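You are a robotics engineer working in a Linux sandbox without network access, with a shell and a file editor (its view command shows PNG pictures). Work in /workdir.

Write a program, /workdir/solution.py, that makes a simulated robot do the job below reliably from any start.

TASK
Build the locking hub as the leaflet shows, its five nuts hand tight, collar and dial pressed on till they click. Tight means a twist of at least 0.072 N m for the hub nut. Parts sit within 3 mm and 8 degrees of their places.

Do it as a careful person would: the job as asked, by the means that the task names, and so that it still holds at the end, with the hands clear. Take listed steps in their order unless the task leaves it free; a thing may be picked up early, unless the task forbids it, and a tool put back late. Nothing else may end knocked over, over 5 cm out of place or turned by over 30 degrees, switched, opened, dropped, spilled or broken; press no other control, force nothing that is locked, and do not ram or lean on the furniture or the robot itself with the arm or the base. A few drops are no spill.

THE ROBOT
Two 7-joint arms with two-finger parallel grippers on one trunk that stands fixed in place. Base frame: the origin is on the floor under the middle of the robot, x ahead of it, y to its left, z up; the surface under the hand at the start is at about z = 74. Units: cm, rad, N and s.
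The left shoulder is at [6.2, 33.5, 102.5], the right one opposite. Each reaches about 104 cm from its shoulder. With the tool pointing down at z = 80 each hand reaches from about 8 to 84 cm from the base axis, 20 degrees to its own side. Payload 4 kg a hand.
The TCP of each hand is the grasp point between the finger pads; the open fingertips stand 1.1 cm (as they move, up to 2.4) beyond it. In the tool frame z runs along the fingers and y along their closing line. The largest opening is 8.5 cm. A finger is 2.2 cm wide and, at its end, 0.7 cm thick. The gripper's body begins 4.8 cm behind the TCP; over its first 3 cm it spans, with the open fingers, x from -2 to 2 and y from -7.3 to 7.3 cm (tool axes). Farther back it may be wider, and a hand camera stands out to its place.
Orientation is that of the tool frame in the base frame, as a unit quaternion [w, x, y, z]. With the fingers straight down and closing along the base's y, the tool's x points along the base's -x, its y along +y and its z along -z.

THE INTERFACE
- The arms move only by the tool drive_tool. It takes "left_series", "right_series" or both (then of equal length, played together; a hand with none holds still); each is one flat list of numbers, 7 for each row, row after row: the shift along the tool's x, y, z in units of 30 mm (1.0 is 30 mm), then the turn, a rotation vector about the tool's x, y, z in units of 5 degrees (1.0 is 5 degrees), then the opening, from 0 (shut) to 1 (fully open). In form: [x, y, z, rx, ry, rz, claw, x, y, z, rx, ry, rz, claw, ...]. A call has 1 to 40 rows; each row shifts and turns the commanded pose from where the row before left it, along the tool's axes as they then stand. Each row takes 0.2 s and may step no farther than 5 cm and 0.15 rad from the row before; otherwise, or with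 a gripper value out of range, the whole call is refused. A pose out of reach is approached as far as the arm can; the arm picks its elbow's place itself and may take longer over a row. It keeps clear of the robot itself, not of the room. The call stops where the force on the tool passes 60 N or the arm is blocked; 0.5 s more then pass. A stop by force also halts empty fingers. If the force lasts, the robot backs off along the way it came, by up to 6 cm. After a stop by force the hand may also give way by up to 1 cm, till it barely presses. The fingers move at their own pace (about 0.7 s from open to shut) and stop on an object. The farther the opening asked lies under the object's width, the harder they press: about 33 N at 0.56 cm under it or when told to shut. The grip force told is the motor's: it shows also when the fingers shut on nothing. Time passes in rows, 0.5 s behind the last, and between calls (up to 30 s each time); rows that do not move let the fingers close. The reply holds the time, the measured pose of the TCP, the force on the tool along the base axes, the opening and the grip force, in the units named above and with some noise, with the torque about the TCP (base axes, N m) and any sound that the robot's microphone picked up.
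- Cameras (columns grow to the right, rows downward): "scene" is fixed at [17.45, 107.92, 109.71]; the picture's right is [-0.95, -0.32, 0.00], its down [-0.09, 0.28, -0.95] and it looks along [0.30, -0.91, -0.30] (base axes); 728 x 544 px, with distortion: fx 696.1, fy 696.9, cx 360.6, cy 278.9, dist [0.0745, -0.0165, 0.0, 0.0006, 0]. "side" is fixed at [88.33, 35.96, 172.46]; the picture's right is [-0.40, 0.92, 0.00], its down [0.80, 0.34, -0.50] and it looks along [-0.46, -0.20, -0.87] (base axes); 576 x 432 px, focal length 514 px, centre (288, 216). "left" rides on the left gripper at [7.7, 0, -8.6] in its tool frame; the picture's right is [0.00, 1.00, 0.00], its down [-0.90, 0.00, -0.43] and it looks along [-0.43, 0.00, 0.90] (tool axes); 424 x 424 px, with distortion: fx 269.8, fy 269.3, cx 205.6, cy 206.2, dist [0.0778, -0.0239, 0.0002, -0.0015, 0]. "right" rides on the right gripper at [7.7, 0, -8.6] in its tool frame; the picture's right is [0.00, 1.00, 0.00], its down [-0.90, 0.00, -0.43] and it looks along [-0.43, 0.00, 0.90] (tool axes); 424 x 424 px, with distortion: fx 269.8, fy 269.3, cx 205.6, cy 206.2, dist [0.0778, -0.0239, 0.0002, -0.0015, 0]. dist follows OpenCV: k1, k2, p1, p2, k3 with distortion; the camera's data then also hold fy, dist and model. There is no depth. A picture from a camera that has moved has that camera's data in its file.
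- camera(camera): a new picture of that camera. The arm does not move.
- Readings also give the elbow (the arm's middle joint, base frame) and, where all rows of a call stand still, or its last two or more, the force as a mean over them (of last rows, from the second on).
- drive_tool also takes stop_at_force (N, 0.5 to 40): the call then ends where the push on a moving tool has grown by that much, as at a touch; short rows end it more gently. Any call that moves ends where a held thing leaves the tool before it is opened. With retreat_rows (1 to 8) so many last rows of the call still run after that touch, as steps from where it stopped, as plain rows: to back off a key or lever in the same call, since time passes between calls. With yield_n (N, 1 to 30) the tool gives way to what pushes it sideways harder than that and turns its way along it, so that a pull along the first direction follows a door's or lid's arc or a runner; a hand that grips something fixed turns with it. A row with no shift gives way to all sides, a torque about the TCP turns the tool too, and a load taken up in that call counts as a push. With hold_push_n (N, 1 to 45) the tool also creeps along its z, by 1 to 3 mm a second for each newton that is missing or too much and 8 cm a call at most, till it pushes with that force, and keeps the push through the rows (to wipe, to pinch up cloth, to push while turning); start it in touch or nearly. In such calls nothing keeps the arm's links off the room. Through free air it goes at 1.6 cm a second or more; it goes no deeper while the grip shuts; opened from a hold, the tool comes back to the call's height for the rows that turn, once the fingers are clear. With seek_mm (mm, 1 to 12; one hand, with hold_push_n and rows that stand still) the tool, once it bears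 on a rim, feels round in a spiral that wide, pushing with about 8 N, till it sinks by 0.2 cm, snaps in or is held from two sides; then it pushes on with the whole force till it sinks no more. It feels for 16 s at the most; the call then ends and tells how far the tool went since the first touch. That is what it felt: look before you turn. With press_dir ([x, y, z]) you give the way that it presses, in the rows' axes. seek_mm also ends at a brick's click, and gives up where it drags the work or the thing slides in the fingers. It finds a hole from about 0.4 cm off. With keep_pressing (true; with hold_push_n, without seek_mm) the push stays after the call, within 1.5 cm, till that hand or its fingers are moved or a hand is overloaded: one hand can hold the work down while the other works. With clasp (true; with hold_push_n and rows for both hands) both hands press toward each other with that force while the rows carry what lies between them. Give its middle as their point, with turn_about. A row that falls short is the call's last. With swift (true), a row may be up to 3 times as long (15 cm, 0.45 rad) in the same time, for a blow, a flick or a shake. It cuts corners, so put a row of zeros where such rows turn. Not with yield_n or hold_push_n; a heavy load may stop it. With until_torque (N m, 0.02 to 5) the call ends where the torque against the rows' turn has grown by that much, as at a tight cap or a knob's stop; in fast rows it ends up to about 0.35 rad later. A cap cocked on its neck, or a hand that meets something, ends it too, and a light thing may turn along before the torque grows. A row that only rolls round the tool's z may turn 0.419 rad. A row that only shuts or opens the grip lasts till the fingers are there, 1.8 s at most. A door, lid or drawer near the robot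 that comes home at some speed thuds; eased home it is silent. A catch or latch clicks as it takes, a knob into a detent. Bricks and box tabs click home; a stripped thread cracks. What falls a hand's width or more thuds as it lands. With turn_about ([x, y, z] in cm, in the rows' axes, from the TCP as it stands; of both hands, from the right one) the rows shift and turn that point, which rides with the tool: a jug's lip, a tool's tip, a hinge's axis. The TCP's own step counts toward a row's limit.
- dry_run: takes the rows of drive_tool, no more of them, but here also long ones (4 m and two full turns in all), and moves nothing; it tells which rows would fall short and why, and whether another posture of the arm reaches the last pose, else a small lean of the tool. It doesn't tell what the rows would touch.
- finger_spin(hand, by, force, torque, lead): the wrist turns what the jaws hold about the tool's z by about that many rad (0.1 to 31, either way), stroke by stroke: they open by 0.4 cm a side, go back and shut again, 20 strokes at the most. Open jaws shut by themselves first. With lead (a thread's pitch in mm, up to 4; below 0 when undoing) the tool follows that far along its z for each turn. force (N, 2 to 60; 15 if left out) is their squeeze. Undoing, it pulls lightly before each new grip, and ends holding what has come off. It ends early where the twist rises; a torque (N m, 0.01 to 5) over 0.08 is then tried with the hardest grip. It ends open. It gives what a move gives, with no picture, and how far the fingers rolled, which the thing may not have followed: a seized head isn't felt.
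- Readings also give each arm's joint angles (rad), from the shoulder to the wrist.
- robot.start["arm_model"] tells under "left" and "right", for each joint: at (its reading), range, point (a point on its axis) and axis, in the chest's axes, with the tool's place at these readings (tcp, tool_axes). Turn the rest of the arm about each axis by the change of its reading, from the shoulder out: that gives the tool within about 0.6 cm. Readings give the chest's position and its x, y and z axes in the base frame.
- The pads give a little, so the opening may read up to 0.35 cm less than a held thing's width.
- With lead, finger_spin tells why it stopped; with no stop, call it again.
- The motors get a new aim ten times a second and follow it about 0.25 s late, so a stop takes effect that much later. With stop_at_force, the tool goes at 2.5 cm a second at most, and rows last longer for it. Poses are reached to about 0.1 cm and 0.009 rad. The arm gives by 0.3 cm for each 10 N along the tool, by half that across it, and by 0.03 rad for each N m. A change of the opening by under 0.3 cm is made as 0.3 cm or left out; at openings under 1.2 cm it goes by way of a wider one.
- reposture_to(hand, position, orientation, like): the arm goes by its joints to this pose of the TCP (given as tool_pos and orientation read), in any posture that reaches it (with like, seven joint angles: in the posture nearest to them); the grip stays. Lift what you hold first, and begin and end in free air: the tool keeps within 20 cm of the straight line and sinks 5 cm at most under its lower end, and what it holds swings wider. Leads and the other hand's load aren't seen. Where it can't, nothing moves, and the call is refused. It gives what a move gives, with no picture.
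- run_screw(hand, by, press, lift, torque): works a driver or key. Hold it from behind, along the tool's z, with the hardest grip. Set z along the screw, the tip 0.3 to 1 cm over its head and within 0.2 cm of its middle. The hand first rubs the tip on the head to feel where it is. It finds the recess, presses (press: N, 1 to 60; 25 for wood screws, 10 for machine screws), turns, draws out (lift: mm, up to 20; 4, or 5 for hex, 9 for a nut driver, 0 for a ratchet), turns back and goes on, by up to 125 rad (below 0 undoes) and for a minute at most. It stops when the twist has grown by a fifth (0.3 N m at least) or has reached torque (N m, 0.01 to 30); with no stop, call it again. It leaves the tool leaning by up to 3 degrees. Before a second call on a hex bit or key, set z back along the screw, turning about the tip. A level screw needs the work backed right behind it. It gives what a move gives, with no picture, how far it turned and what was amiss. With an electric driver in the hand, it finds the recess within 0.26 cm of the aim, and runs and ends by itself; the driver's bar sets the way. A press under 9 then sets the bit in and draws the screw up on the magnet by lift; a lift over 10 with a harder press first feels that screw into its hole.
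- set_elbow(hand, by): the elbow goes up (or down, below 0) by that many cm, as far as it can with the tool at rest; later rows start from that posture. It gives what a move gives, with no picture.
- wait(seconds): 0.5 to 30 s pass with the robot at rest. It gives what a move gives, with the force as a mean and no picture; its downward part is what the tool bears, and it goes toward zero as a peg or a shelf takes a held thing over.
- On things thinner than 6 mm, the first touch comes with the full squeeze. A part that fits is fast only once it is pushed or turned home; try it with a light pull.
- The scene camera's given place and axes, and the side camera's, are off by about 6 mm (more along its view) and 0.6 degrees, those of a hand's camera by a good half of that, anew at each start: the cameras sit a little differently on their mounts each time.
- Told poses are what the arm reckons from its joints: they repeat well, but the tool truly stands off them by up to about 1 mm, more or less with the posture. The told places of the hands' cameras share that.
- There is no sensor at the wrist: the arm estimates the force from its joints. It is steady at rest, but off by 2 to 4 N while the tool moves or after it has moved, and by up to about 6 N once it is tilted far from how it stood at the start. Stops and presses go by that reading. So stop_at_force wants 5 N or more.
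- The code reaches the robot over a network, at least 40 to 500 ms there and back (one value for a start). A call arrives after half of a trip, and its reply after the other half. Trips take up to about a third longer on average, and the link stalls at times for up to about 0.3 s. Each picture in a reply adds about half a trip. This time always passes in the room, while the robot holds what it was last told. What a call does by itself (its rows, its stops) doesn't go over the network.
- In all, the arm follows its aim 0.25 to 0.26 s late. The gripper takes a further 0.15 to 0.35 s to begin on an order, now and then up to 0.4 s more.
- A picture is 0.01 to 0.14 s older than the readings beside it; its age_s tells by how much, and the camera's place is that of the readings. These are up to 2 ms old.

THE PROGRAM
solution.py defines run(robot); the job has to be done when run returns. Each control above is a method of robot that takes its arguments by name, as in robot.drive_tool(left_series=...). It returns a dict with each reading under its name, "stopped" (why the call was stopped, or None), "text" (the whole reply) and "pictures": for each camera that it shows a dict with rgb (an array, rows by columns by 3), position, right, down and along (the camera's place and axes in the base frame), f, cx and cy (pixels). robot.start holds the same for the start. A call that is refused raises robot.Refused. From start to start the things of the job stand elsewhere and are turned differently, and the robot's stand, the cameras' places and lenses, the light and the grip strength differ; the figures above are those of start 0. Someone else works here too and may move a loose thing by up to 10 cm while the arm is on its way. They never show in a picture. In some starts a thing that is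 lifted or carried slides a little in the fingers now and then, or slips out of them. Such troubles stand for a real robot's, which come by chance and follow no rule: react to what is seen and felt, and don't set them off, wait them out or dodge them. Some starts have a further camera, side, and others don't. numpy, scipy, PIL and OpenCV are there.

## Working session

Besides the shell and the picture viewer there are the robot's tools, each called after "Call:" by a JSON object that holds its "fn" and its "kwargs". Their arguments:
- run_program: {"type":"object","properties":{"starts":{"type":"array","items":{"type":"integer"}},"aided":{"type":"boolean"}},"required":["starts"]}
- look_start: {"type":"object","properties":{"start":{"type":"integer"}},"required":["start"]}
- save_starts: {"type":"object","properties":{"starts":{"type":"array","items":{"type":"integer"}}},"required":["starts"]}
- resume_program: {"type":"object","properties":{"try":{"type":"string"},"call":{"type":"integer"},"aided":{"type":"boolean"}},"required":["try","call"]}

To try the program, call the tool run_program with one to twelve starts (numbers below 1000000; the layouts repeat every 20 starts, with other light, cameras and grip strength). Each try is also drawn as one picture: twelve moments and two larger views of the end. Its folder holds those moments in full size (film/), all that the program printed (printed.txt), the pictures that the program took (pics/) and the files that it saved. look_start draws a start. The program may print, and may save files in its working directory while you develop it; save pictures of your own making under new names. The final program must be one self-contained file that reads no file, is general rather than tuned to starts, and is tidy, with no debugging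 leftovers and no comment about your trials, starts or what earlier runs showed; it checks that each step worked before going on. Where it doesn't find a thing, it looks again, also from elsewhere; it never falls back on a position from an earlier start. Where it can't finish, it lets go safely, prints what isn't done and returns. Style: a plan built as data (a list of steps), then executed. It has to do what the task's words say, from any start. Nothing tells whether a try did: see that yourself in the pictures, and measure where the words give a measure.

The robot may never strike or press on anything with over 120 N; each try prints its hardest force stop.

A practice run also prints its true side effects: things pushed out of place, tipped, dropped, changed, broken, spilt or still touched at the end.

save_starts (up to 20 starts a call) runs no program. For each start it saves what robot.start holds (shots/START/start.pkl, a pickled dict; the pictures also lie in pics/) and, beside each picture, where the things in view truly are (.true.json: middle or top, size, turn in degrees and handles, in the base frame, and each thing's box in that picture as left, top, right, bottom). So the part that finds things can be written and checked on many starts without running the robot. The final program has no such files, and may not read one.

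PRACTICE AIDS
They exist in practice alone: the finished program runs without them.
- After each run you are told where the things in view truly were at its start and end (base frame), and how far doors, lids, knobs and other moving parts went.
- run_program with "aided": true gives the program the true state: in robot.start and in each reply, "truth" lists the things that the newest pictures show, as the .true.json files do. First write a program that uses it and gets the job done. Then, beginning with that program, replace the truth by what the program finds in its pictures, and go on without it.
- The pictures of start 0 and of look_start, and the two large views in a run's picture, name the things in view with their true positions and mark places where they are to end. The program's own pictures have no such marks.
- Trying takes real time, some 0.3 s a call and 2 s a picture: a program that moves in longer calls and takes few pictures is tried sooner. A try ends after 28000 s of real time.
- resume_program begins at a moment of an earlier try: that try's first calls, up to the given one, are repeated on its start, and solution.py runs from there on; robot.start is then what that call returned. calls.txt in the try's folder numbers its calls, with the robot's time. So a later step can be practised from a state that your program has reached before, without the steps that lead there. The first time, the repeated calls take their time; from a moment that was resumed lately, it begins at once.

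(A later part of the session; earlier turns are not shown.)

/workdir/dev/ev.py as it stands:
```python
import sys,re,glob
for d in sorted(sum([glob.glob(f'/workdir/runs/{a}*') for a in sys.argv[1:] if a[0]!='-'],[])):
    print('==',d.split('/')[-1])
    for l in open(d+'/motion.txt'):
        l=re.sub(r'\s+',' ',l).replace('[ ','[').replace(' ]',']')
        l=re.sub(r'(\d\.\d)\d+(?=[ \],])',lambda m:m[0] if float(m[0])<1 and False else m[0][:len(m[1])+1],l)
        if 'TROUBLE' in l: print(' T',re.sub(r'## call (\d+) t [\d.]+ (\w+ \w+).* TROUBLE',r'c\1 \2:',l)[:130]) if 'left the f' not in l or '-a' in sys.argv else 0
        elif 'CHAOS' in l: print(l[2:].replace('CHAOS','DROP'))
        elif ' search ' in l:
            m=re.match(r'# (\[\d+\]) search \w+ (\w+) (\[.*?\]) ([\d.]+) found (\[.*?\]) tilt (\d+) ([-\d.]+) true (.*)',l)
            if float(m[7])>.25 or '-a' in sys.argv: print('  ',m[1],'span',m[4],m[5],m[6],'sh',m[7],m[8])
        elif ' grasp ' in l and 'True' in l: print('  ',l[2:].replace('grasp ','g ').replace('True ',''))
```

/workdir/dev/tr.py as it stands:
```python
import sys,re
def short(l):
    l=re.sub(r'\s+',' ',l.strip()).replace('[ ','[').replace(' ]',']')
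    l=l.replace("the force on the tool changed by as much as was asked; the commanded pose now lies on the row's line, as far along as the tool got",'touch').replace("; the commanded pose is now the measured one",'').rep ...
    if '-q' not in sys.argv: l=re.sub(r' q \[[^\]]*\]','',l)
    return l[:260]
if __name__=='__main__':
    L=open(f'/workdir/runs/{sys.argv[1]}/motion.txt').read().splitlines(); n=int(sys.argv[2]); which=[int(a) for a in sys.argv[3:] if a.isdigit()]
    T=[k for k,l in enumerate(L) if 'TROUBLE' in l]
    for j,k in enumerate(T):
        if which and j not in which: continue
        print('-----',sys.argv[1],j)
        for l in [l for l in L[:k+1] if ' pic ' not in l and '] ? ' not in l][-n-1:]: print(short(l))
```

```bash
cd /workdir && python dev/ev.py 021 | cut -c1-150
```

```text
== 021_start100
[25] DROP flip drive gear 
   [25] g left [60.69 11.87 76.84 0.20 -0.14 0.96] 5.30 5.6 
   [29] span 5.08 [62.99 49.09 76.83] 92 sh 0.72 ([63.0, 49.2, 76.7], 90) 
   [29] g left [63.01 49.05 78.12 -0.22 -0.10 5.15] 0.68 5.6 
   [33] span 5.08 [61.45 48.93 75.2] 0 sh 0.75 ([61.4, 49.0, 75.2], 0) 
   [58] span 3.4 [40.38 23.11 74.4] 0 sh 0.82 ([40.4, 23.1, 74.4], 0) 
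 T c204 retaining collar: the retaining collar is not where it was seen 
   [70] span 3.4 [45.92 24.14 74.4] 0 sh 0.85 ([45.9, 24.2, 74.4], 0) 
[84] DROP flip hub cover 
   [84] g left [36.47 50.98 76.44 -0. 0. 2.06] 6.15 3.45 
   [94] span 6.88 [50.59 44.48 74.6] 0 sh 0.80 ([50.6, 44.5, 74.6], 0) 
[109] DROP stud spacer 15 19 [1.45 2.76 15.07] 
   [119] span 13.0 [48.78 10.99 83.35] 0 sh 0.40 ([48.8, 11.0, 83.1], 176) 
   [123] span 2.0 [48.76 11.02 83.35] 0 sh 0.45 ([48.8, 11.0, 83.1], 176) 
   [127] span 11.0 [58.70 -20.05 75.17] 90 sh 0.43 ([50.0, -20.1, 77.2], 0) 
   [131] span 2.0 [57.68 -20.51 75.00] 85 sh 0.34 ([50.0, -20.1, 77.2], 0) 
 T c437 spacer onto: no hand can get at it 
   [145] span 13.0 [48.75 11.01 83.35] 0 sh 0.41 ([48.8, 11.0, 83.1], 176) 
   [149] span 2.0 [48.71 11.01 83.35] 0 sh 0.38 ([48.8, 11.0, 83.1], 176) 
   [157] span 2.0 [42.43 -10.49 76.15] 66 sh 0.33 ([50.5, -7.3, 77.2], 0) 
 T c495 spacer onto: no hand can get at it 
   [171] span 13.0 [48.75 11.00 83.35] 0 sh 0.40 ([48.8, 11.0, 83.1], 176) 
   [175] span 2.0 [48.76 10.98 83.35] 0 sh 0.45 ([48.8, 11.0, 83.1], 176) 
 T c545 spacer onto: no hand can get at it 
   [193] span 13.0 [48.76 11.02 83.35] 0 sh 0.43 ([48.8, 11.0, 83.1], 176) 
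   [197] span 2.0 [48.75 11.03 83.35] 0 sh 0.47 ([48.8, 11.0, 83.1], 176) 
   [201] span 11.0 [48.73 -23.35 76.12] 84 sh 0.32 ([50.0, -20.1, 77.2], 0) 
   [205] span 2.0 [47.70 -21.96 76.37] 70 sh 0.26 ([50.0, -20.1, 77.2], 0) 
 T c603 spacer onto: no hand can get at it 
== 021_start101
[25] DROP flip drive gear 
   [25] g left [26.98 22.22 76.58 0.61 -0.33 1.08] 4.40 5.6 
   [29] span 5.08 [58.32 44.54 75.10] 178 sh 0.71 ([58.3, 44.6, 75.2], 180) 
   [29] g left [58.63 43.77 76.47 0.65 0.26 1.95] 4.29 5.6 
   [33] span 5.08 [57.43 45.90 75.2] 0 sh 0.64 ([57.4, 45.9, 75.2], 0) 
[59] DROP flip hub cover 
   [59] g left [39.86 48.06 76.52 0.64 0.27 1.97] 6.09 3.45 
 T c245 hub cover: the hub cover is not where it was set down 
   [73] span 6.88 [72.03 29.03 74.56] 2 sh 0.72 ([72.0, 29.0, 74.6], 0) 
   [73] g left [68.39 29.38 76.43 -0. 0. 1.47] 0.86 3.45 
   [77] span 7.91 [57.03 30.99 74.6] 0 sh 0.75 ([57.0, 31.0, 74.6], 0) 
[92] DROP stud spacer 6 20 [8.58 -8.77 14.71] 
   [102] span 2.34 [64.76 -7.30 74.25] 0 sh 0.60 ([64.8, -7.3, 74.2], 0) 
[111] DROP stud spacer 8 23 [3.31 -14.30 14.68] 
   [125] span 11.0 [51.14 -4.80 75.85] 0 sh 0.62 ([51.1, -4.8, 76.0], 0) 
   [129] span 2.0 [51.09 -4.80 75.85] 0 sh 0.74 ([51.1, -4.8, 76.0], 0) 
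   [130] g right [51.27 -4.93 78.17 -0. 0. -0.97] 2.09 1.7 
   [135] span 2.92 [41.94 -12.34 74.25] 0 sh 0.60 ([42.0, -12.3, 74.2], 0) 
[156] DROP flip hub nut 
   [156] g right [37.31 -5.71 76.73 -0.18 -0.17 -0.82] 6.09 1.6 
   [160] span 2.88 [30.53 -6.81 74.85] 13 sh 0.39 ([30.6, -6.9, 74.7], 98) 
 T c577 nut onto: the hub nut is not where it was set down 
   [170] span 2.3 [30.59 -6.94 74.65] 0 sh 0.40 ([30.6, -6.9, 74.7], 98) 
   [174] span 13.0 [46.56 7.96 84.87] 75 sh 0.35 ([49.1, 1.3, 74.6], 0) 
   [178] span 2.0 [46.53 8.35 84.26] 101 sh 0.35 ([49.1, 1.3, 74.6], 0) 
   [182] span 11.0 [65.66 -9.81 77.65] 93 sh 0.27 ([57.6, 5.3, 74.6], 0) 
   [186] span 2.0 [67.02 -9.59 80.83] 97 sh 0.33 ([57.6, 5.3, 74.6], 0) 
 T c650 nut onto: the hub nut is not where it was seen 
   [202] span 2.3 [30.42 5.64 74.65] 0 sh 0.70 ([30.4, 5.7, 74.6], 0) 
   [206] span 2.3 [30.52 -6.87 74.95] 14 sh 0.40 ([30.6, -6.9, 74.7], 98) 
   [210] span 13.0 [46.53 7.64 84.23] 105 sh 0.41 ([49.1, 1.3, 74.6], 0) 
   [214] span 2.0 [46.02 8.03 85.06] 106 sh 0.33 ([49.1, 1.3, 74.6], 0) 
   [235] span 2.3 [35.08 7.90 74.65] 99 sh 0.60 ([35.0, 8.0, 74.7], 98) 
   [239] span 2.3 [30.52 -6.91 74.95] 15 sh 0.40 ([30.6, -6.9, 74.7], 98) 
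   [243] span 3.12 [69.82 -6.64 83.14] 97 sh 0.38 ([57.6, 5.3, 74.6], 0) 
   [247] span 13.0 [46.72 7.90 84.88] 73 sh 0.33 ([49.1, 1.3, 74.6], 0) 
   [251] span 2.0 [46.3 8.38 84.10] 101 sh 0.37 ([49.1, 1.3, 74.6], 0) 
   [255] span 11.0 [65.79 -12.72 80.63] 94 sh 0.33 ([57.6, 5.3, 74.6], 0) 
   [259] span 2.0 [65.97 -10.94 77.49] 95 sh 0.29 ([57.6, 5.3, 74.6], 0) 
   [263] g right [34.69 8.26 76.73 -0.17 -0.18 -0.75] 1.86 1.6 
 T c825 nut onto: the right hand fell short 
 T c828 nut onto: the right hand fell short 
== 021_start96
[25] DROP flip drive gear 
   [25] g left [38.62 5.30 76.57 0.42 -0.55 0.64] 4.40 5.6 
   [35] span 4.3 [39.75 6.08 75.2] 0 sh 0.72 ([39.8, 6.1, 75.2], 0) 
 T c107 drive gear: the drive gear is not where it was seen 
   [46] span 4.3 [34.62 11.24 75.2] 0 sh 0.75 ([34.7, 11.3, 75.2], 0) 
[72] DROP flip hub cover 
   [72] g left [38.40 43.12 76.45 -0. 0. 1.82] 6.15 3.45 
 T c256 hub cover: the hub cover is not where it was set down 
   [86] span 6.88 [41.92 31.35 74.6] 180 sh 0.83 ([42.0, 31.4, 74.6], 180) 
   [86] g left [38.24 31.17 76.55 0.24 -0.02 1.48] 6.09 3.45 
 T c302 hub cover: the hub cover is not where it was set down 
   [100] span 6.88 [52.24 25.36 74.6] 180 sh 0.82 ([52.3, 25.4, 74.6], 180) 
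   [100] g left [48.68 26.34 76.55 0.23 -0.09 1.16] 6.09 3.45 
 T c349 hub cover: the hub cover is not where it was set down 
   [114] span 6.0 [51.20 19.49 78.85] 123 sh 0.64 ([51.2, 19.5, 78.8], 124) 
   [114] g left [54.69 20.73 80.72 -0. 0. 1.74] 4.07 3.45 
   [118] span 7.91 [49.59 25.34 74.6] 180 sh 0.81 ([49.6, 25.4, 74.6], 180) 
   [118] g left [45.91 25.63 76.55 0.24 -0.05 1.35] 6.09 3.45 
 T c418 hub cover: the hub cover is not where it was set down 
 T c459 hub cover: it is not in sight 
== 021_start97
[25] DROP flip drive gear 
   [25] g left [42.94 44.85 76.58 0.69 -0.07 1.46] 4.40 5.6 
   [29] span 5.08 [46.51 57.39 75.24] 174 sh 0.70 None 
   [29] g left [46.89 56.67 76.60 0.61 0.34 2.07] 4.20 5.7 
   [33] span 5.08 [45.79 58.90 75.2] 0 sh 0.76 ([45.8, 58.9, 75.2], 0) 
[59] DROP flip hub cover 
   [59] g left [59.5 44.29 76.55 0.24 0.04 1.74] 6.09 3.45 
 T c249 hub cover: the hub cover is not where it was set down 
   [73] span 6.88 [49.57 38.07 74.6] 0 sh 0.79 ([49.6, 38.0, 74.6], 0) 
[82] DROP stud spacer 11 15 [3.85 -1.21 15.14] 
   [92] span 13.0 [50.45 1.92 84.27] 18 sh 0.53 ([50.4, 2.0, 84.0], 0) 
   [96] span 2.0 [50.46 1.96 84.05] 0 sh 0.50 ([50.4, 2.0, 84.0], 0) 
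   [97] g left [50.42 1.94 86.37 -0. 0. 3.32] 2.09 1.7 
   [102] span 2.92 [50.97 22.08 74.25] 0 sh 0.67 ([51.0, 22.1, 74.2], 0) 
[123] DROP stud spacer 6 9 [-3.72 -2.57 15.37] 
   [133] span 13.0 [44.84 1.83 84.24] 20 sh 0.47 ([44.9, 1.8, 84.0], 0) 
   [137] span 2.0 [44.94 1.80 84.05] 0 sh 0.51 ([44.9, 1.8, 84.0], 0) 
   [138] g left [44.86 1.80 86.37 -0. 0. 2.05] 2.09 1.7 
   [143] span 2.92 [44.98 22.05 74.25] 0 sh 0.65 ([45.0, 22.0, 74.2], 0) 
[152] DROP stud spacer 5 12 [-0.59 -13.25 14.67] 
   [162] span 13.0 [40.18 -4.30 76.66] 80 sh 0.28 ([46.6, -8.2, 76.0], 0) 
   [166] span 2.0 [41.69 -3.46 75.23] 71 sh 0.33 ([46.6, -8.2, 76.0], 0) 
   [170] span 11.0 [46.64 -8.08 75.85] 0 sh 0.81 ([46.6, -8.2, 76.0], 0) 
   [174] span 2.0 [46.59 -8.09 75.85] 0 sh 0.82 ([46.6, -8.2, 76.0], 0) 
   [175] g right [45.99 -8.13 78.17 -0. 0. -3.18] 2.99 1.7 
   [180] span 2.92 [58.63 -20.05 74.25] 0 sh 0.74 ([58.6, -20.1, 74.2], 0) 
[188] DROP flip hub nut 
   [188] g right [37.94 -23.14 76.73 -0.24 0.01 -1.64] 6.09 1.6 
   [192] span 2.88 [41.48 -30.93 74.69] 178 sh 0.75 ([41.4, -30.9, 74.6], 180) 
   [192] g right [41.48 -30.93 76.49 -0. 0. -1.46] 5.88 1.6 
   [196] span 2.88 [40.75 -29.78 74.98] 13 sh 0.41 ([40.7, -29.8, 74.7], 98) 
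   [196] g right [40.75 -29.78 76.77 -0. 0. -0.83] 0.77 1.6 
   [200] span 2.88 [40.48 -30.75 74.76] 104 sh 0.65 ([40.5, -30.7, 74.7], 98) 
   [200] g right [40.97 -30.79 76.69 0.02 0.24 -3.22] 1.66 1.6 
 T c732 nut onto: the hub nut is not where it was set down 
   [214] span 2.3 [36.87 -33.69 74.71] 96 sh 0.64 ([36.8, -33.7, 74.7], 98) 
   [214] g right [36.87 -33.69 76.51 -0. 0. -2.07] 1.40 1.6 
   [218] span 2.88 [42.07 -36.52 74.65] 0 sh 0.77 ([42.0, -36.5, 74.6], 0) 
== 021_start98
[25] DROP flip drive gear 
   [25] g right [36.69 0.63 76.57 -0.46 -0.52 -0.71] 4.40 5.6 
   [29] span 5.08 [33.43 9.21 75.21] 179 sh 0.7 ([33.4, 9.3, 75.2], 180) 
   [29] g left [32.84 8.59 76.59 0.50 -0.48 0.81] 4.43 5.6 
 T c101 drive gear: the fingers shut to 0.0 cm, which does not fit the drive gear 
   [39] span 5.37 [36.72 0.50 75.22] 179 sh 0.72 None 
   [39] g left [36.08 -0.04 76.6 0.46 -0.52 0.71] 4.41 5.6 
 T c137 drive gear: the left hand fell short 
 T c140 drive gear: the left hand fell short 
   [49] span 4.87 [38.44 16.40 75.22] 179 sh 0.73 ([38.4, 16.4, 75.2], 180) 
   [49] g left [38.02 15.66 76.60 0.60 -0.34 1.05] 4.43 5.6 
 T c174 drive gear: the left hand fell short 
 T c177 drive gear: the left hand fell short 
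== 021_start99
[25] DROP flip drive gear 
   [25] g left [34.69 15.60 76.57 0.39 -0.57 0.60] 4.40 5.6 
 T c79 drive gear: the left hand fell short 
 T c82 drive gear: the left hand fell short 
   [35] span 4.3 [37.47 18.93 75.2] 0 sh 0.72 ([37.5, 18.9, 75.2], 0) 
[61] DROP flip hub cover 
   [61] g left [42.83 31.02 76.52 0.69 -0.05 1.49] 6.09 3.45 
 T c235 hub cover: the hub cover is not where it was set down 
   [75] span 6.88 [48.89 34.36 74.6] 0 sh 0.82 ([48.9, 34.4, 74.6], 0) 
[84] DROP stud spacer 6 20 [0.20 -16.12 9.24] 
   [98] span 11.0 [41.15 -19.56 75.85] 0 sh 0.86 ([41.3, -19.6, 76.0], 180) 
   [102] span 2.0 [41.16 -19.55 75.85] 0 sh 0.86 ([41.3, -19.6, 76.0], 180) 
   [103] g right [41.16 -19.70 78.17 -0. 0. -2.16] 2.09 1.7 
   [108] span 2.92 [52.63 -28.82 74.25] 0 sh 0.76 ([52.7, -28.8, 74.2], 180) 
 T c369 spacer onto: the fingers shut to 0.0 cm, which does not fit the stud spacer 
   [120] span 2.34 [53.80 -28.67 74.25] 0 sh 0.74 ([53.9, -28.7, 74.2], 180) 
[135] DROP stud spacer 0 19 [-2.71 -18.56 7.26] 
   [145] span 13.0 [47.09 -3.09 77.03] 83 sh 0.29 ([46.9, 1.0, 84.0], 180) 
   [153] span 11.0 [39.2 -19.98 76.61] 45 sh 0.69 ([39.3, -19.9, 76.5], 39) 
   [157] span 2.0 [39.21 -19.97 76.54] 37 sh 0.76 ([39.3, -19.9, 76.5], 39) 
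   [157] g right [39.21 -19.97 78.54 -0. 0. -2.07] 0.89 1.7 
   [161] span 2.92 [54.06 -27.47 74.25] 0 sh 0.76 ([54.1, -27.5, 74.2], 0) 
[170] DROP stud spacer 4 15 [0.60 -12.18 14.74] 
   [180] span 2.34 [45.60 -8.48 74.25] 0 sh 0.67 ([45.7, -8.5, 74.2], 180) 
   [181] g right [45.70 -9.08 76.57 -0. 0. -4.57] 2.99 1.7 
 T c593 spacer onto: the fingers shut to 0.0 cm, which does not fit the stud spacer 
   [192] span 2.34 [46.62 -8.44 74.25] 0 sh 0.68 None 
   [193] g right [46.61 -9.02 76.57 -0. 0. -4.78] 2.99 1.7 
   [204] span 2.34 [60.05 -10.95 74.25] 0 sh 0.70 ([60.1, -10.9, 74.2], 0) 
 T c669 spacer onto: the fingers shut to 0.0 cm, which does not fit the stud spacer 
   [216] span 2.34 [60.11 -10.91 74.25] 0 sh 0.76 ([60.2, -10.9, 74.2], 0) 
[225] DROP stud spacer 2 12 [4.24 -14.27 12.92] 
   [235] span 2.34 [47.06 -14.17 74.25] 0 sh 0.75 None 
[243] DROP flip hub nut 
   [243] g right [26.70 -14.08 76.73 -0.18 -0.17 -0.80] 6.09 1.6 
 T c797 nut onto: the right hand fell short 
 T c800 nut onto: the right hand fell short 
   [253] span 2.3 [20.88 -6.91 74.72] 99 sh 0.67 ([20.8, -6.9, 74.7], 98) 
   [253] g left [20.88 -6.91 76.52 -0. 0. 0.59] 1.56 1.6 
 T c834 nut onto: the left hand fell short 
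 T c837 nut onto: the left hand fell short 
   [263] span 2.3 [31.83 2.61 74.72] 99 sh 0.70 ([31.9, 2.7, 74.7], 99) 
   [263] g left [30.77 1.93 76.77 0.16 -0.25 3.71] 5.31 1.6 
 T c876 nut onto: the left hand fell short 
```

```bash
cd /workdir && python dev/tr.py 021_start98 7 0 1 2 -q | cut -c1-235; python dev/tr.py 021_start99 6 0 1 -q | cut -c1-235
```

```text
----- 021_start98 0
c96 t207.8 l pose [29.62 5.37 82.02 0.502 -0.483 0.807] err [-0.093 0.083 0.023 -0.007 -0.002 -0.006] gap 6.51 F [0.7, 2.0, 0.9] 0.1 q [1.206, 0.754, -0.192, 1.911, 0.785, 1.107, 0.372] {} |
# [29] grasp left [32.843 8.594 76.591 0.508 -0.481 0.813] 4.436 True 5.6
c97 t209.5 l pose [30.65 6.14 80.67 0.507 -0.475 0.813] err [0.051 -0.083 0.019 -0.002 0.006 0.] gap 6.51 F [-1.2, 0.9, -0.4] 0.1 q [1.185, 0.78, -0.176, 1.922, 0.808, 1.07, 0.365] {} |
c98 t210.3 l pose [30.55 6.21 80.46 0.512 -0.482 0.815] err [-0.049 -0.013 -0.008 0.004 -0. 0.002] gap 6.51 F [-0.7, 1.0, 0.0] 0.0 q [1.194, 0.787, -0.173, 1.923, 0.812, 1.072, 0.353] {'stop_at_force': 8} |
c99 t211.5 l pose [31.4 7.04 79.21 0.512 -0.482 0.815] err [0.092 0.069 -0.034 0.004 -0. 0.002] gap 6.51 F [-1.0, -0.8, 0.6] 0.1 q [1.18, 0.81, -0.155, 1.944, 0.841, 1.03, 0.333] {'stop_at_force': 8} |
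c100 t213.9 l pose [32.78 8.56 76.64 0.504 -0.484 0.812] err [-0.063 -0.034 0.049 -0.005 -0.002 -0.001] gap 6.51 F [0.5, 0.4, 1.5] 0.1 q [1.161, 0.853, -0.12, 1.988, 0.916, 0.937, 0.276] {'stop_at_force': 8} |
c101 t215.7 l pose [32.76 8.56 76.65 0.501 -0.485 0.809] err [-0.083 -0.034 0.059 -0.008 -0.004 -0.004] gap 0.0 F [0.5, 0.3, 1.6] 19.5 q [1.161, 0.853, -0.12, 1.99, 0.916, 0.937, 0.276] {} |
## call 101 t 215.7 drive gear onto the shaft TROUBLE the fingers shut to 0.0 cm, which does not fit the drive gear
----- 021_start98 1
c132 t294.4 l pose [34.4 -1.55 79.18 0.46 -0.517 0.724] err [0.007 -0.03 -0.079 -0. 0.01 0.006] gap 6.51 F [-0.3, 1.9, 1.8] 0.0 q [1.51, 0.899, 0.351, 1.695, 0.452, 0.927, 0.836] {'stop_at_force': 8} |
c133 t296.8 l pose [36.19 -0.02 76.63 0.454 -0.53 0.713] err [0.109 0.028 0.03 -0.006 -0.002 -0.004] gap 6.51 F [1.0, -0.6, -0.5] 0.1 q [1.485, 0.942, 0.367, 1.737, 0.489, 0.827, 0.812] {'stop_at_force': 8} |
c134 t298.5 l pose [36.1 -0.05 76.65 0.459 -0.529 0.714] err [0.019 -0.002 0.05 -0.002 -0.001 -0.004] gap 5.43 F [2.7, -0.6, -0.7] 37.7 q [1.485, 0.944, 0.365, 1.733, 0.487, 0.834, 0.812] {} |
c135 t299.7 l pose [36.11 -0.02 78.15 0.459 -0.529 0.714] err [0.01 0.03 0. 0. 0. -0.] gap 5.43 F [2.8, 0.4, -4.0] 37.6 q [1.484, 0.911, 0.361, 1.735, 0.489, 0.86, 0.827] {} |
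# [39] landing [34.675 9.84 77.085 0.185 -1.388 3.274] [35.289 9.898 76.483 -0.149 1.037 8.181]
c136 t301.0 l pose [36.09 -0.05 81.41 0.457 -0.529 0.714] err [-0.02 -0.03 0.023 -0.002 -0.001 0.] gap 5.43 F [0.7, 1.7, -3.0] 37.3 q [1.497, 0.846, 0.384, 1.733, 0.471, 0.913, 0.88] {} |
c137 t307.6 l pose [35.02 8.65 82.14 0.218 -1.284 2.948] err [0.345 -1.19 0.396 0.034 0.104 -0.326] gap 5.43 F [0.4, -0.9, -1.6] 37.9 q [1.639, 1.124, 0.072, 2.295, 1.464, 1.196, -3.056] {} | left hand OOR: row 26 (row 26: the arm woul
## call 137 t 307.6 drive gear onto the shaft TROUBLE the left hand fell short
----- 021_start98 2
c136 t301.0 l pose [36.09 -0.05 81.41 0.457 -0.529 0.714] err [-0.02 -0.03 0.023 -0.002 -0.001 0.] gap 5.43 F [0.7, 1.7, -3.0] 37.3 q [1.497, 0.846, 0.384, 1.733, 0.471, 0.913, 0.88] {} |
c137 t307.6 l pose [35.02 8.65 82.14 0.218 -1.284 2.948] err [0.345 -1.19 0.396 0.034 0.104 -0.326] gap 5.43 F [0.4, -0.9, -1.6] 37.9 q [1.639, 1.124, 0.072, 2.295, 1.464, 1.196, -3.056] {} | left hand OOR: row 26 (row 26: the arm woul
## call 137 t 307.6 drive gear onto the shaft TROUBLE the left hand fell short
# [39] landing [34.675 9.84 77.085 0.185 -1.388 3.274] [35.289 9.898 76.483 -0.149 1.037 8.181]
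c138 t308.4 l pose [35.02 8.65 82.09 0.219 -1.282 2.945] err [0.345 -1.19 0.334 0.034 0.106 -0.329] gap 5.43 F [0.3, -1.1, -1.9] 37.4 q [1.637, 1.126, 0.072, 2.293, 1.464, 1.194, -3.056] {} | left hand OOR: row 1 (row 1: the arm would 
c139 t309.6 l pose [35.02 8.65 82.11 0.219 -1.282 2.945] err [0.345 -1.19 0.354 0.034 0.106 -0.329] gap 6.21 F [0.5, -1.2, 0.0] 0.0 q [1.637, 1.126, 0.072, 2.293, 1.464, 1.194, -3.056] {} |
c140 t311.0 l pose [35. 8.69 85.58 0.217 -1.282 2.945] err [-0.02 0.04 0.07 -0.002 0. 0.] gap 6.21 F [-0.2, 0.3, -2.5] 0.0 q [1.609, 1.016, 0.037, 2.332, 1.449, 1.237, -2.985] {} |
## call 140 t 311.0 drive gear onto the shaft TROUBLE the left hand fell short
----- 021_start99 0
c75 t138.5 l pose [34.67 15.6 76.54 0.392 -0.578 0.598] err [-0.026 -0.009 -0.037 -0.006 -0.001 -0.005] gap 6.53 F [0.0, 3.0, -1.6] 0.1 q [1.45, 0.833, 0.389, 2.321, 1.189, 0.433, 0.199] {'stop_at_force': 8} |
c76 t140.4 l pose [34.66 15.57 76.55 0.392 -0.578 0.598] err [-0.036 -0.039 -0.027 -0.006 -0.001 -0.005] gap 5.59 F [-0.3, 2.2, -1.8] 39.2 q [1.452, 0.833, 0.389, 2.321, 1.189, 0.433, 0.199] {} |
c77 t141.6 l pose [34.68 15.58 78.07 0.392 -0.578 0.598] err [0.02 0.01 0.02 0. 0. 0.] gap 5.59 F [1.6, 3.7, -4.3] 39.5 q [1.431, 0.777, 0.365, 2.323, 1.147, 0.478, 0.265] {} |
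# [25] landing [38.4 45.653 77.115 -1.232 -0.664 2.065] [38.661 45.131 76.413 0.92 0.494 -0.479]
c78 t143.5 l pose [34.69 15.52 85.9 0.392 -0.577 0.6] err [0.01 -0.06 -0.023 0. 0.001 0.002] gap 5.59 F [-0.1, 3.2, -3.5] 39.3 q [1.381, 0.517, 0.288, 2.293, 0.937, 0.703, 0.585] {} |
c79 t145.5 l pose [36.6 18.99 83.16 0.193 -0.587 0.78] err [-1.8 -26.663 1.342 1.425 0.078 -1.285] gap 5.59 F [0.8, 5.4, -4.2] 39.6 q [1.218, 0.503, 0.34, 2.529, 1.735, 0.428, -0.278] {} | left hand OOR: row 4 (row 4: joint 4 at its en
## call 79 t 145.5 drive gear onto the shaft TROUBLE the left hand fell short
----- 021_start99 1
c79 t145.5 l pose [36.6 18.99 83.16 0.193 -0.587 0.78] err [-1.8 -26.663 1.342 1.425 0.078 -1.285] gap 5.59 F [0.8, 5.4, -4.2] 39.6 q [1.218, 0.503, 0.34, 2.529, 1.735, 0.428, -0.278] {} | left hand OOR: row 4 (row 4: joint 4 at its en
## call 79 t 145.5 drive gear onto the shaft TROUBLE the left hand fell short
# [25] landing [38.4 45.653 77.115 -1.232 -0.664 2.065] [38.661 45.131 76.413 0.92 0.494 -0.479]
c80 t146.7 l pose [36.72 19.05 83.05 0.184 -0.588 0.79] err [-1.68 -26.603 1.233 1.416 0.076 -1.275] gap 5.59 F [0.4, 3.7, -3.5] 39.0 q [0.991, 0.492, 0.052, 2.529, 1.724, 0.562, -0.286] {} | left hand OOR: row 1 (row 1: joint 4 at its
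c81 t147.9 l pose [36.73 19.05 83.05 0.184 -0.588 0.79] err [-1.67 -26.603 1.233 1.416 0.076 -1.275] gap 6.32 F [1.3, 4.3, -1.0] 0.1 q [0.991, 0.492, 0.054, 2.529, 1.724, 0.562, -0.286] {} |
c82 t149.2 l pose [36.74 19.06 86.43 0.184 -0.588 0.79] err [0.01 0.01 -0.02 0. 0. 0.] gap 6.32 F [0.6, 3.7, -4.0] 0.1 q [1.0, 0.358, 0.065, 2.498, 1.464, 0.56, 0.026] {} |
## call 82 t 149.2 drive gear onto the shaft TROUBLE the left hand fell short
```

```bash
cd /workdir && python dev/tr.py 021_start96 22 3 | cut -c1-200; python dev/tr.py 021_start99 22 2 | cut -c1-200
```

```text
----- 021_start96 3
c280 t531.8 l pose [38.14 29.69 82.59 0.246 -0.025 1.48] err [0.037 0.041 0.015 -0.003 -0.003 -0.002] gap 4.35 F [-0.8, 0.6, -0.3] 0.1 {} |
# [86] grasp left [38.24 31.179 76.557 0.249 -0.022 1.482] 6.094 True 3.45
c281 t534.0 l pose [38.11 30.17 81. 0.252 -0.017 1.481] err [-0.037 0.028 -0.019 0.003 0.005 -0.001] gap 4.35 F [-1.4, 0.7, 1.2] 0.1 {} |
c282 t534.8 l pose [38.06 30.08 80.64 0.247 -0.027 1.482] err [-0.087 -0.062 0.003 -0.002 -0.004 0.001] gap 4.4 F [-1.4, 2.0, 0.3] 0.1 {'stop_at_force': 8} |
c283 t536.0 l pose [38.25 30.56 79.16 0.249 -0.02 1.48] err [0.068 0.024 0.073 -0. 0.002 -0.002] gap 4.35 F [-0.7, 2.4, 0.0] 0.0 {'stop_at_force': 8} |
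c284 t538.0 l pose [38.18 31.12 76.54 0.249 -0.02 1.48] err [-0.06 -0.059 -0.017 -0. 0.002 -0.002] gap 4.4 F [-1.1, 2.1, -1.0] 0.1 {'stop_at_force': 8} |
c285 t539.2 l pose [38.23 31.15 76.59 0.246 -0.025 1.482] err [-0.01 -0.029 0.033 -0.003 -0.003 0.001] gap 3.52 F [-1.7, 0.8, -1.2] 40.3 {} |
c286 t540.4 l pose [38.25 31.18 78.04 0.25 -0.023 1.485] err [0.02 0.03 -0.05 0.004 0.002 0.003] gap 3.52 F [0.0, 2.3, -4.4] 39.7 {} |
# [86] landing [40.801 46.137 79.438 -1.373 -0.719 2.053] [44.73 46.519 79.238 1.193 0.62 0.436]
c287 t541.7 l pose [38.22 31.15 81.54 0.254 -0.025 1.484] err [-0.03 -0.03 0.016 0.004 -0.002 -0.001] gap 3.52 F [-0.3, 1.7, -5.0] 39.9 {} |
c288 t546.3 l pose [40.82 46.15 84.09 -1.375 -0.72 2.061] err [0.019 0.013 -0.048 -0.002 -0.001 0.008] gap 3.52 F [-1.0, -0.4, -0.8] 40.1 {} |
c289 t548.1 l pose [40.83 46.13 80.85 -1.373 -0.718 2.053] err [0.029 -0.007 -0.088 0. 0.001 -0.001] gap 3.52 F [0.1, 0.4, 0.0] 39.5 {'stop_at_force': 8} |
c290 t551.2 l pose [40.76 46.15 79.34 -1.381 -0.724 2.04] err [-0.041 0.013 0.702 -0.008 -0.005 -0.013] gap 3.52 F [1.4, 0.7, 0.6] 40.1 {'stop_at_force': 7} | stopped in row 12 (left hand): touch
c291 t552.2 l pose [40.83 46.13 79.3 -1.376 -0.718 2.045] err [0.029 -0.007 0.662 -0.003 0.001 -0.008] gap 4.24 F [0.6, 0.5, -0.7] 0.1 {} |
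c292 t553.4 l pose [40.8 46.1 81.51 -1.374 -0.72 2.049] err [-0.03 -0.03 0.01 0.002 -0.002 0.004] gap 4.29 F [1.2, 0.5, -3.8] 1.1 {} |
c293 t556.8 l pose [40.78 46.14 107.96 -1.374 -0.72 2.049] err [-0.05 0.01 26.46 0.002 -0.002 0.004] gap 4.29 F [0.3, 0.9, -3.4] 1.1 {} |
c294 t562.7 l pose [48.42 48.96 107.98 -0. 0. 1.889] err [7.59 2.83 26.48 1.376 0.718 -0.156] gap 4.24 F [0.1, 0.5, -0.6] 0.0 reposture | heard: thud
c295 t564.5 l pose [44.86 43.62 93.12 -0.001 0.004 1.506] err [0.017 -0.01 -0.013 -0.001 0.004 0.001] gap 8.51 F [0.8, 0.2, 1.1] 0.2 {} |
c297 t567.7 l pose [47.39 45.48 93.2 0.004 -0.002 2.907] err [0.081 0.038 0.067 0.004 -0.002 0.002] gap 8.51 F [-0.8, -0.3, -1.0] 0.1 {} |
c299 t570.9 l pose [45.89 48.13 93.07 0.001 -0.004 4.302] err [-0.052 -0.051 -0.063 0.001 -0.004 -0.003] gap 8.51 F [1.4, 1.6, 0.2] 0.0 {} |
c301 t574.0 l pose [43. 47.27 93.2 0.001 0.002 5.709] err [-0.011 -0.029 0.067 0.001 0.002 0.005] gap 8.51 F [1.1, 1.5, -0.8] 0.1 {} |
# [90] search hub cover [45. 46. 79.373] 7.918 found [45.081 46.04 74.592] tilt 176 0.0 true ([52.3, 25.4, 74.6], 180)
## call 302 t 574.0 hub cover over the studs TROUBLE the hub cover is not where it was set down
----- 021_start99 2
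# [61] CHAOS flip hub cover
c214 t355.9 l pose [42.44 25.72 82.79 0.703 -0.059 1.494] err [0.007 -0.028 -0.009 0.005 -0.005 -0.] gap 4.32 F [0.3, 2.2, -0.7] 0.0 {} |
# [61] grasp left [42.839 31.02 76.521 0.698 -0.054 1.494] 6.094 True 3.45
c215 t358.0 l pose [42.51 27.07 81.23 0.694 -0.051 1.491] err [-0.022 0.037 -0.04 -0.004 0.003 -0.003] gap 4.32 F [-0.8, 2.5, 0.4] 0.0 {} |
c216 t359.4 l pose [42.64 28.04 80.1 0.694 -0.054 1.49] err [0.029 -0.02 0.054 -0.004 -0.001 -0.005] gap 4.32 F [-1.3, 1.4, -0.6] 0.2 {'stop_at_force': 8} |
c217 t362.4 l pose [42.83 31.05 76.5 0.699 -0.052 1.502] err [-0.009 0.03 -0.021 0.001 0.002 0.008] gap 4.32 F [0.6, 2.7, -1.0] 0.1 {'stop_at_force': 8} |
c218 t364.3 l pose [42.83 31.05 76.54 0.702 -0.049 1.5] err [-0.009 0.03 0.019 0.004 0.004 0.006] gap 3.41 F [2.8, 4.4, 0.7] 39.5 {} |
c219 t365.4 l pose [42.9 30.98 77.99 0.7 -0.051 1.5] err [0.07 -0.07 -0.05 -0.001 -0.001 0.] gap 3.41 F [0.5, 3.2, -5.0] 39.6 {} |
# [61] landing [36.289 45.964 78.391 -1.258 -0.721 2.091] [40.251 46.435 78.473 0.857 0.492 0.69]
c220 t366.7 l pose [42.81 31.04 81.57 0.7 -0.051 1.5] err [-0.09 0.06 0.022 0. 0. -0.] gap 3.41 F [-0.8, 2.2, -4.8] 40.0 {} |
c221 t372.2 l pose [36.29 45.99 83.26 -1.254 -0.72 2.088] err [0.001 0.026 0.01 0.005 0.001 -0.003] gap 3.41 F [2.8, 5.7, -0.9] 40.6 {} |
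c222 t374.1 l pose [36.25 45.84 79.89 -1.257 -0.725 2.091] err [-0.039 -0.124 -0.001 0.001 -0.004 -0.] gap 3.41 F [1.4, 5.8, -0.1] 39.8 {'stop_at_force': 8} |
c223 t377.0 l pose [36.3 45.95 78.28 -1.264 -0.721 2.09] err [0.011 -0.014 0.689 -0.005 -0. -0.001] gap 3.41 F [1.0, 6.9, 0.0] 39.3 {'stop_at_force': 7} | stopped in row 11 (left hand): touch
c224 t378.2 l pose [36.3 45.94 78.27 -1.263 -0.718 2.087] err [0.011 -0.024 0.679 -0.005 0.003 -0.004] gap 4.16 F [0.8, 6.8, 0.4] 0.2 {} |
c225 t379.4 l pose [36.34 45.96 80.5 -1.261 -0.72 2.091] err [0.04 0.02 0.03 0.002 -0.002 0.004] gap 4.11 F [1.6, 6.8, -2.1] 0.0 {} |
c226 t382.7 l pose [36.46 45.99 108.02 -1.259 -0.717 2.092] err [0.16 0.05 27.55 0.004 0.001 0.005] gap 4.11 F [2.2, 7.2, -2.4] 0.1 {} |
c227 t387.8 l pose [47.78 50.65 108.01 0.002 -0.001 1.936] err [11.48 4.71 27.54 1.265 0.717 -0.151] gap 4.16 F [0.6, 2.2, -2.8] 0.1 reposture | heard: thud
c228 t389.8 l pose [39.61 43.78 92.5 -0.002 0.003 1.203] err [-0.05 0.002 -0.063 -0.002 0.003 -0.007] gap 8.53 F [2.2, 2.1, -1.2] 0.1 {} |
c230 t392.9 l pose [42.58 44.87 92.74 -0.002 -0.001 2.615] err [0.033 0.076 0.177 -0.002 -0.001 0.006] gap 8.53 F [1.3, 3.4, -2.8] 0.0 {} |
c232 t396.1 l pose [42.01 47.8 92.61 -0.001 -0.003 4.006] err [-0.026 -0.012 0.047 -0.001 -0.003 -0.003] gap 8.53 F [1.7, 2.6, -4.2] 0.1 {} |
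c234 t399.2 l pose [38.94 47.8 92.6 -0.001 0.003 5.414] err [-0.036 -0.022 0.037 -0.001 0.003 0.005] gap 8.53 F [2.0, 4.1, -1.0] 0.1 {} |
# [65] search hub cover [40.5 46. 78.803] 7.918 found [44.241 39.141 79.3] tilt 89 0.054 true ([48.9, 34.4, 74.6], 0)
## call 235 t 399.2 hub cover over the studs TROUBLE the hub cover is not where it was set down
```

```bash
cd /workdir/dev && python ls.py 021_start101/s161 021_start101/s171 021_start97/s197 021_start97/s201 -d -t; python ls.py 021_start101/s161 -v | sort -k 14 | awk '{print}' | cut -c1-120 | tail -60 | awk '{print $NF, $0}' | sort -n | tail -8
```

```text
rt101/s161 ub nut 2.88 0.39 [-17.  -17.8   0.9] 13 | true [-16.9 -17.9   0.7] 98 err 0.19  4s
rt101/s171 ub nut 2.3 0.41 [-16.9 -18.    0.7] 0 | true [-16.9 -17.9   0.7] 98 err 0.07  4s
art97/s197 ub nut 2.88 0.42 [ -6.8 -35.8   1. ] 13 | true [ -6.9 -35.9   0.7] 98 err 0.29  2s
art97/s201 ub nut 2.88 0.66 [ -7.1 -36.8   0.8] 104 | true [ -7.1 -36.8   0.7] 98 err 0.08  2s
0.375   cand [30.544 -6.844 74.782] 16 -> [30.544 -6.814 74.894] 14 0.375
0.381   cand [30.544 -6.844 74.782] 16 -> [30.531 -6.798 74.854] 14 0.381
0.384   cand [30.543 -6.843 74.777] 16 -> [30.528 -6.797 74.844] 14 0.384
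0.384   cand [30.543 -6.843 74.777] 16 -> [30.538 -6.799 74.869] 14 0.384
0.384   cand [30.544 -6.844 74.782] 16 -> [30.536 -6.808 74.863] 13 0.384
0.387   cand [30.544 -6.844 74.782] 16 -> [30.528 -6.799 74.844] 14 0.387
0.394   cand [30.543 -6.843 74.777] 16 -> [30.533 -6.811 74.855] 13 0.394
3s rt101/s161 ub nut 2.88 0.39 [-17.  -17.8   0.9] 13 | true [-16.9 -17.9   0.7] 98 err 0.19  3s
```

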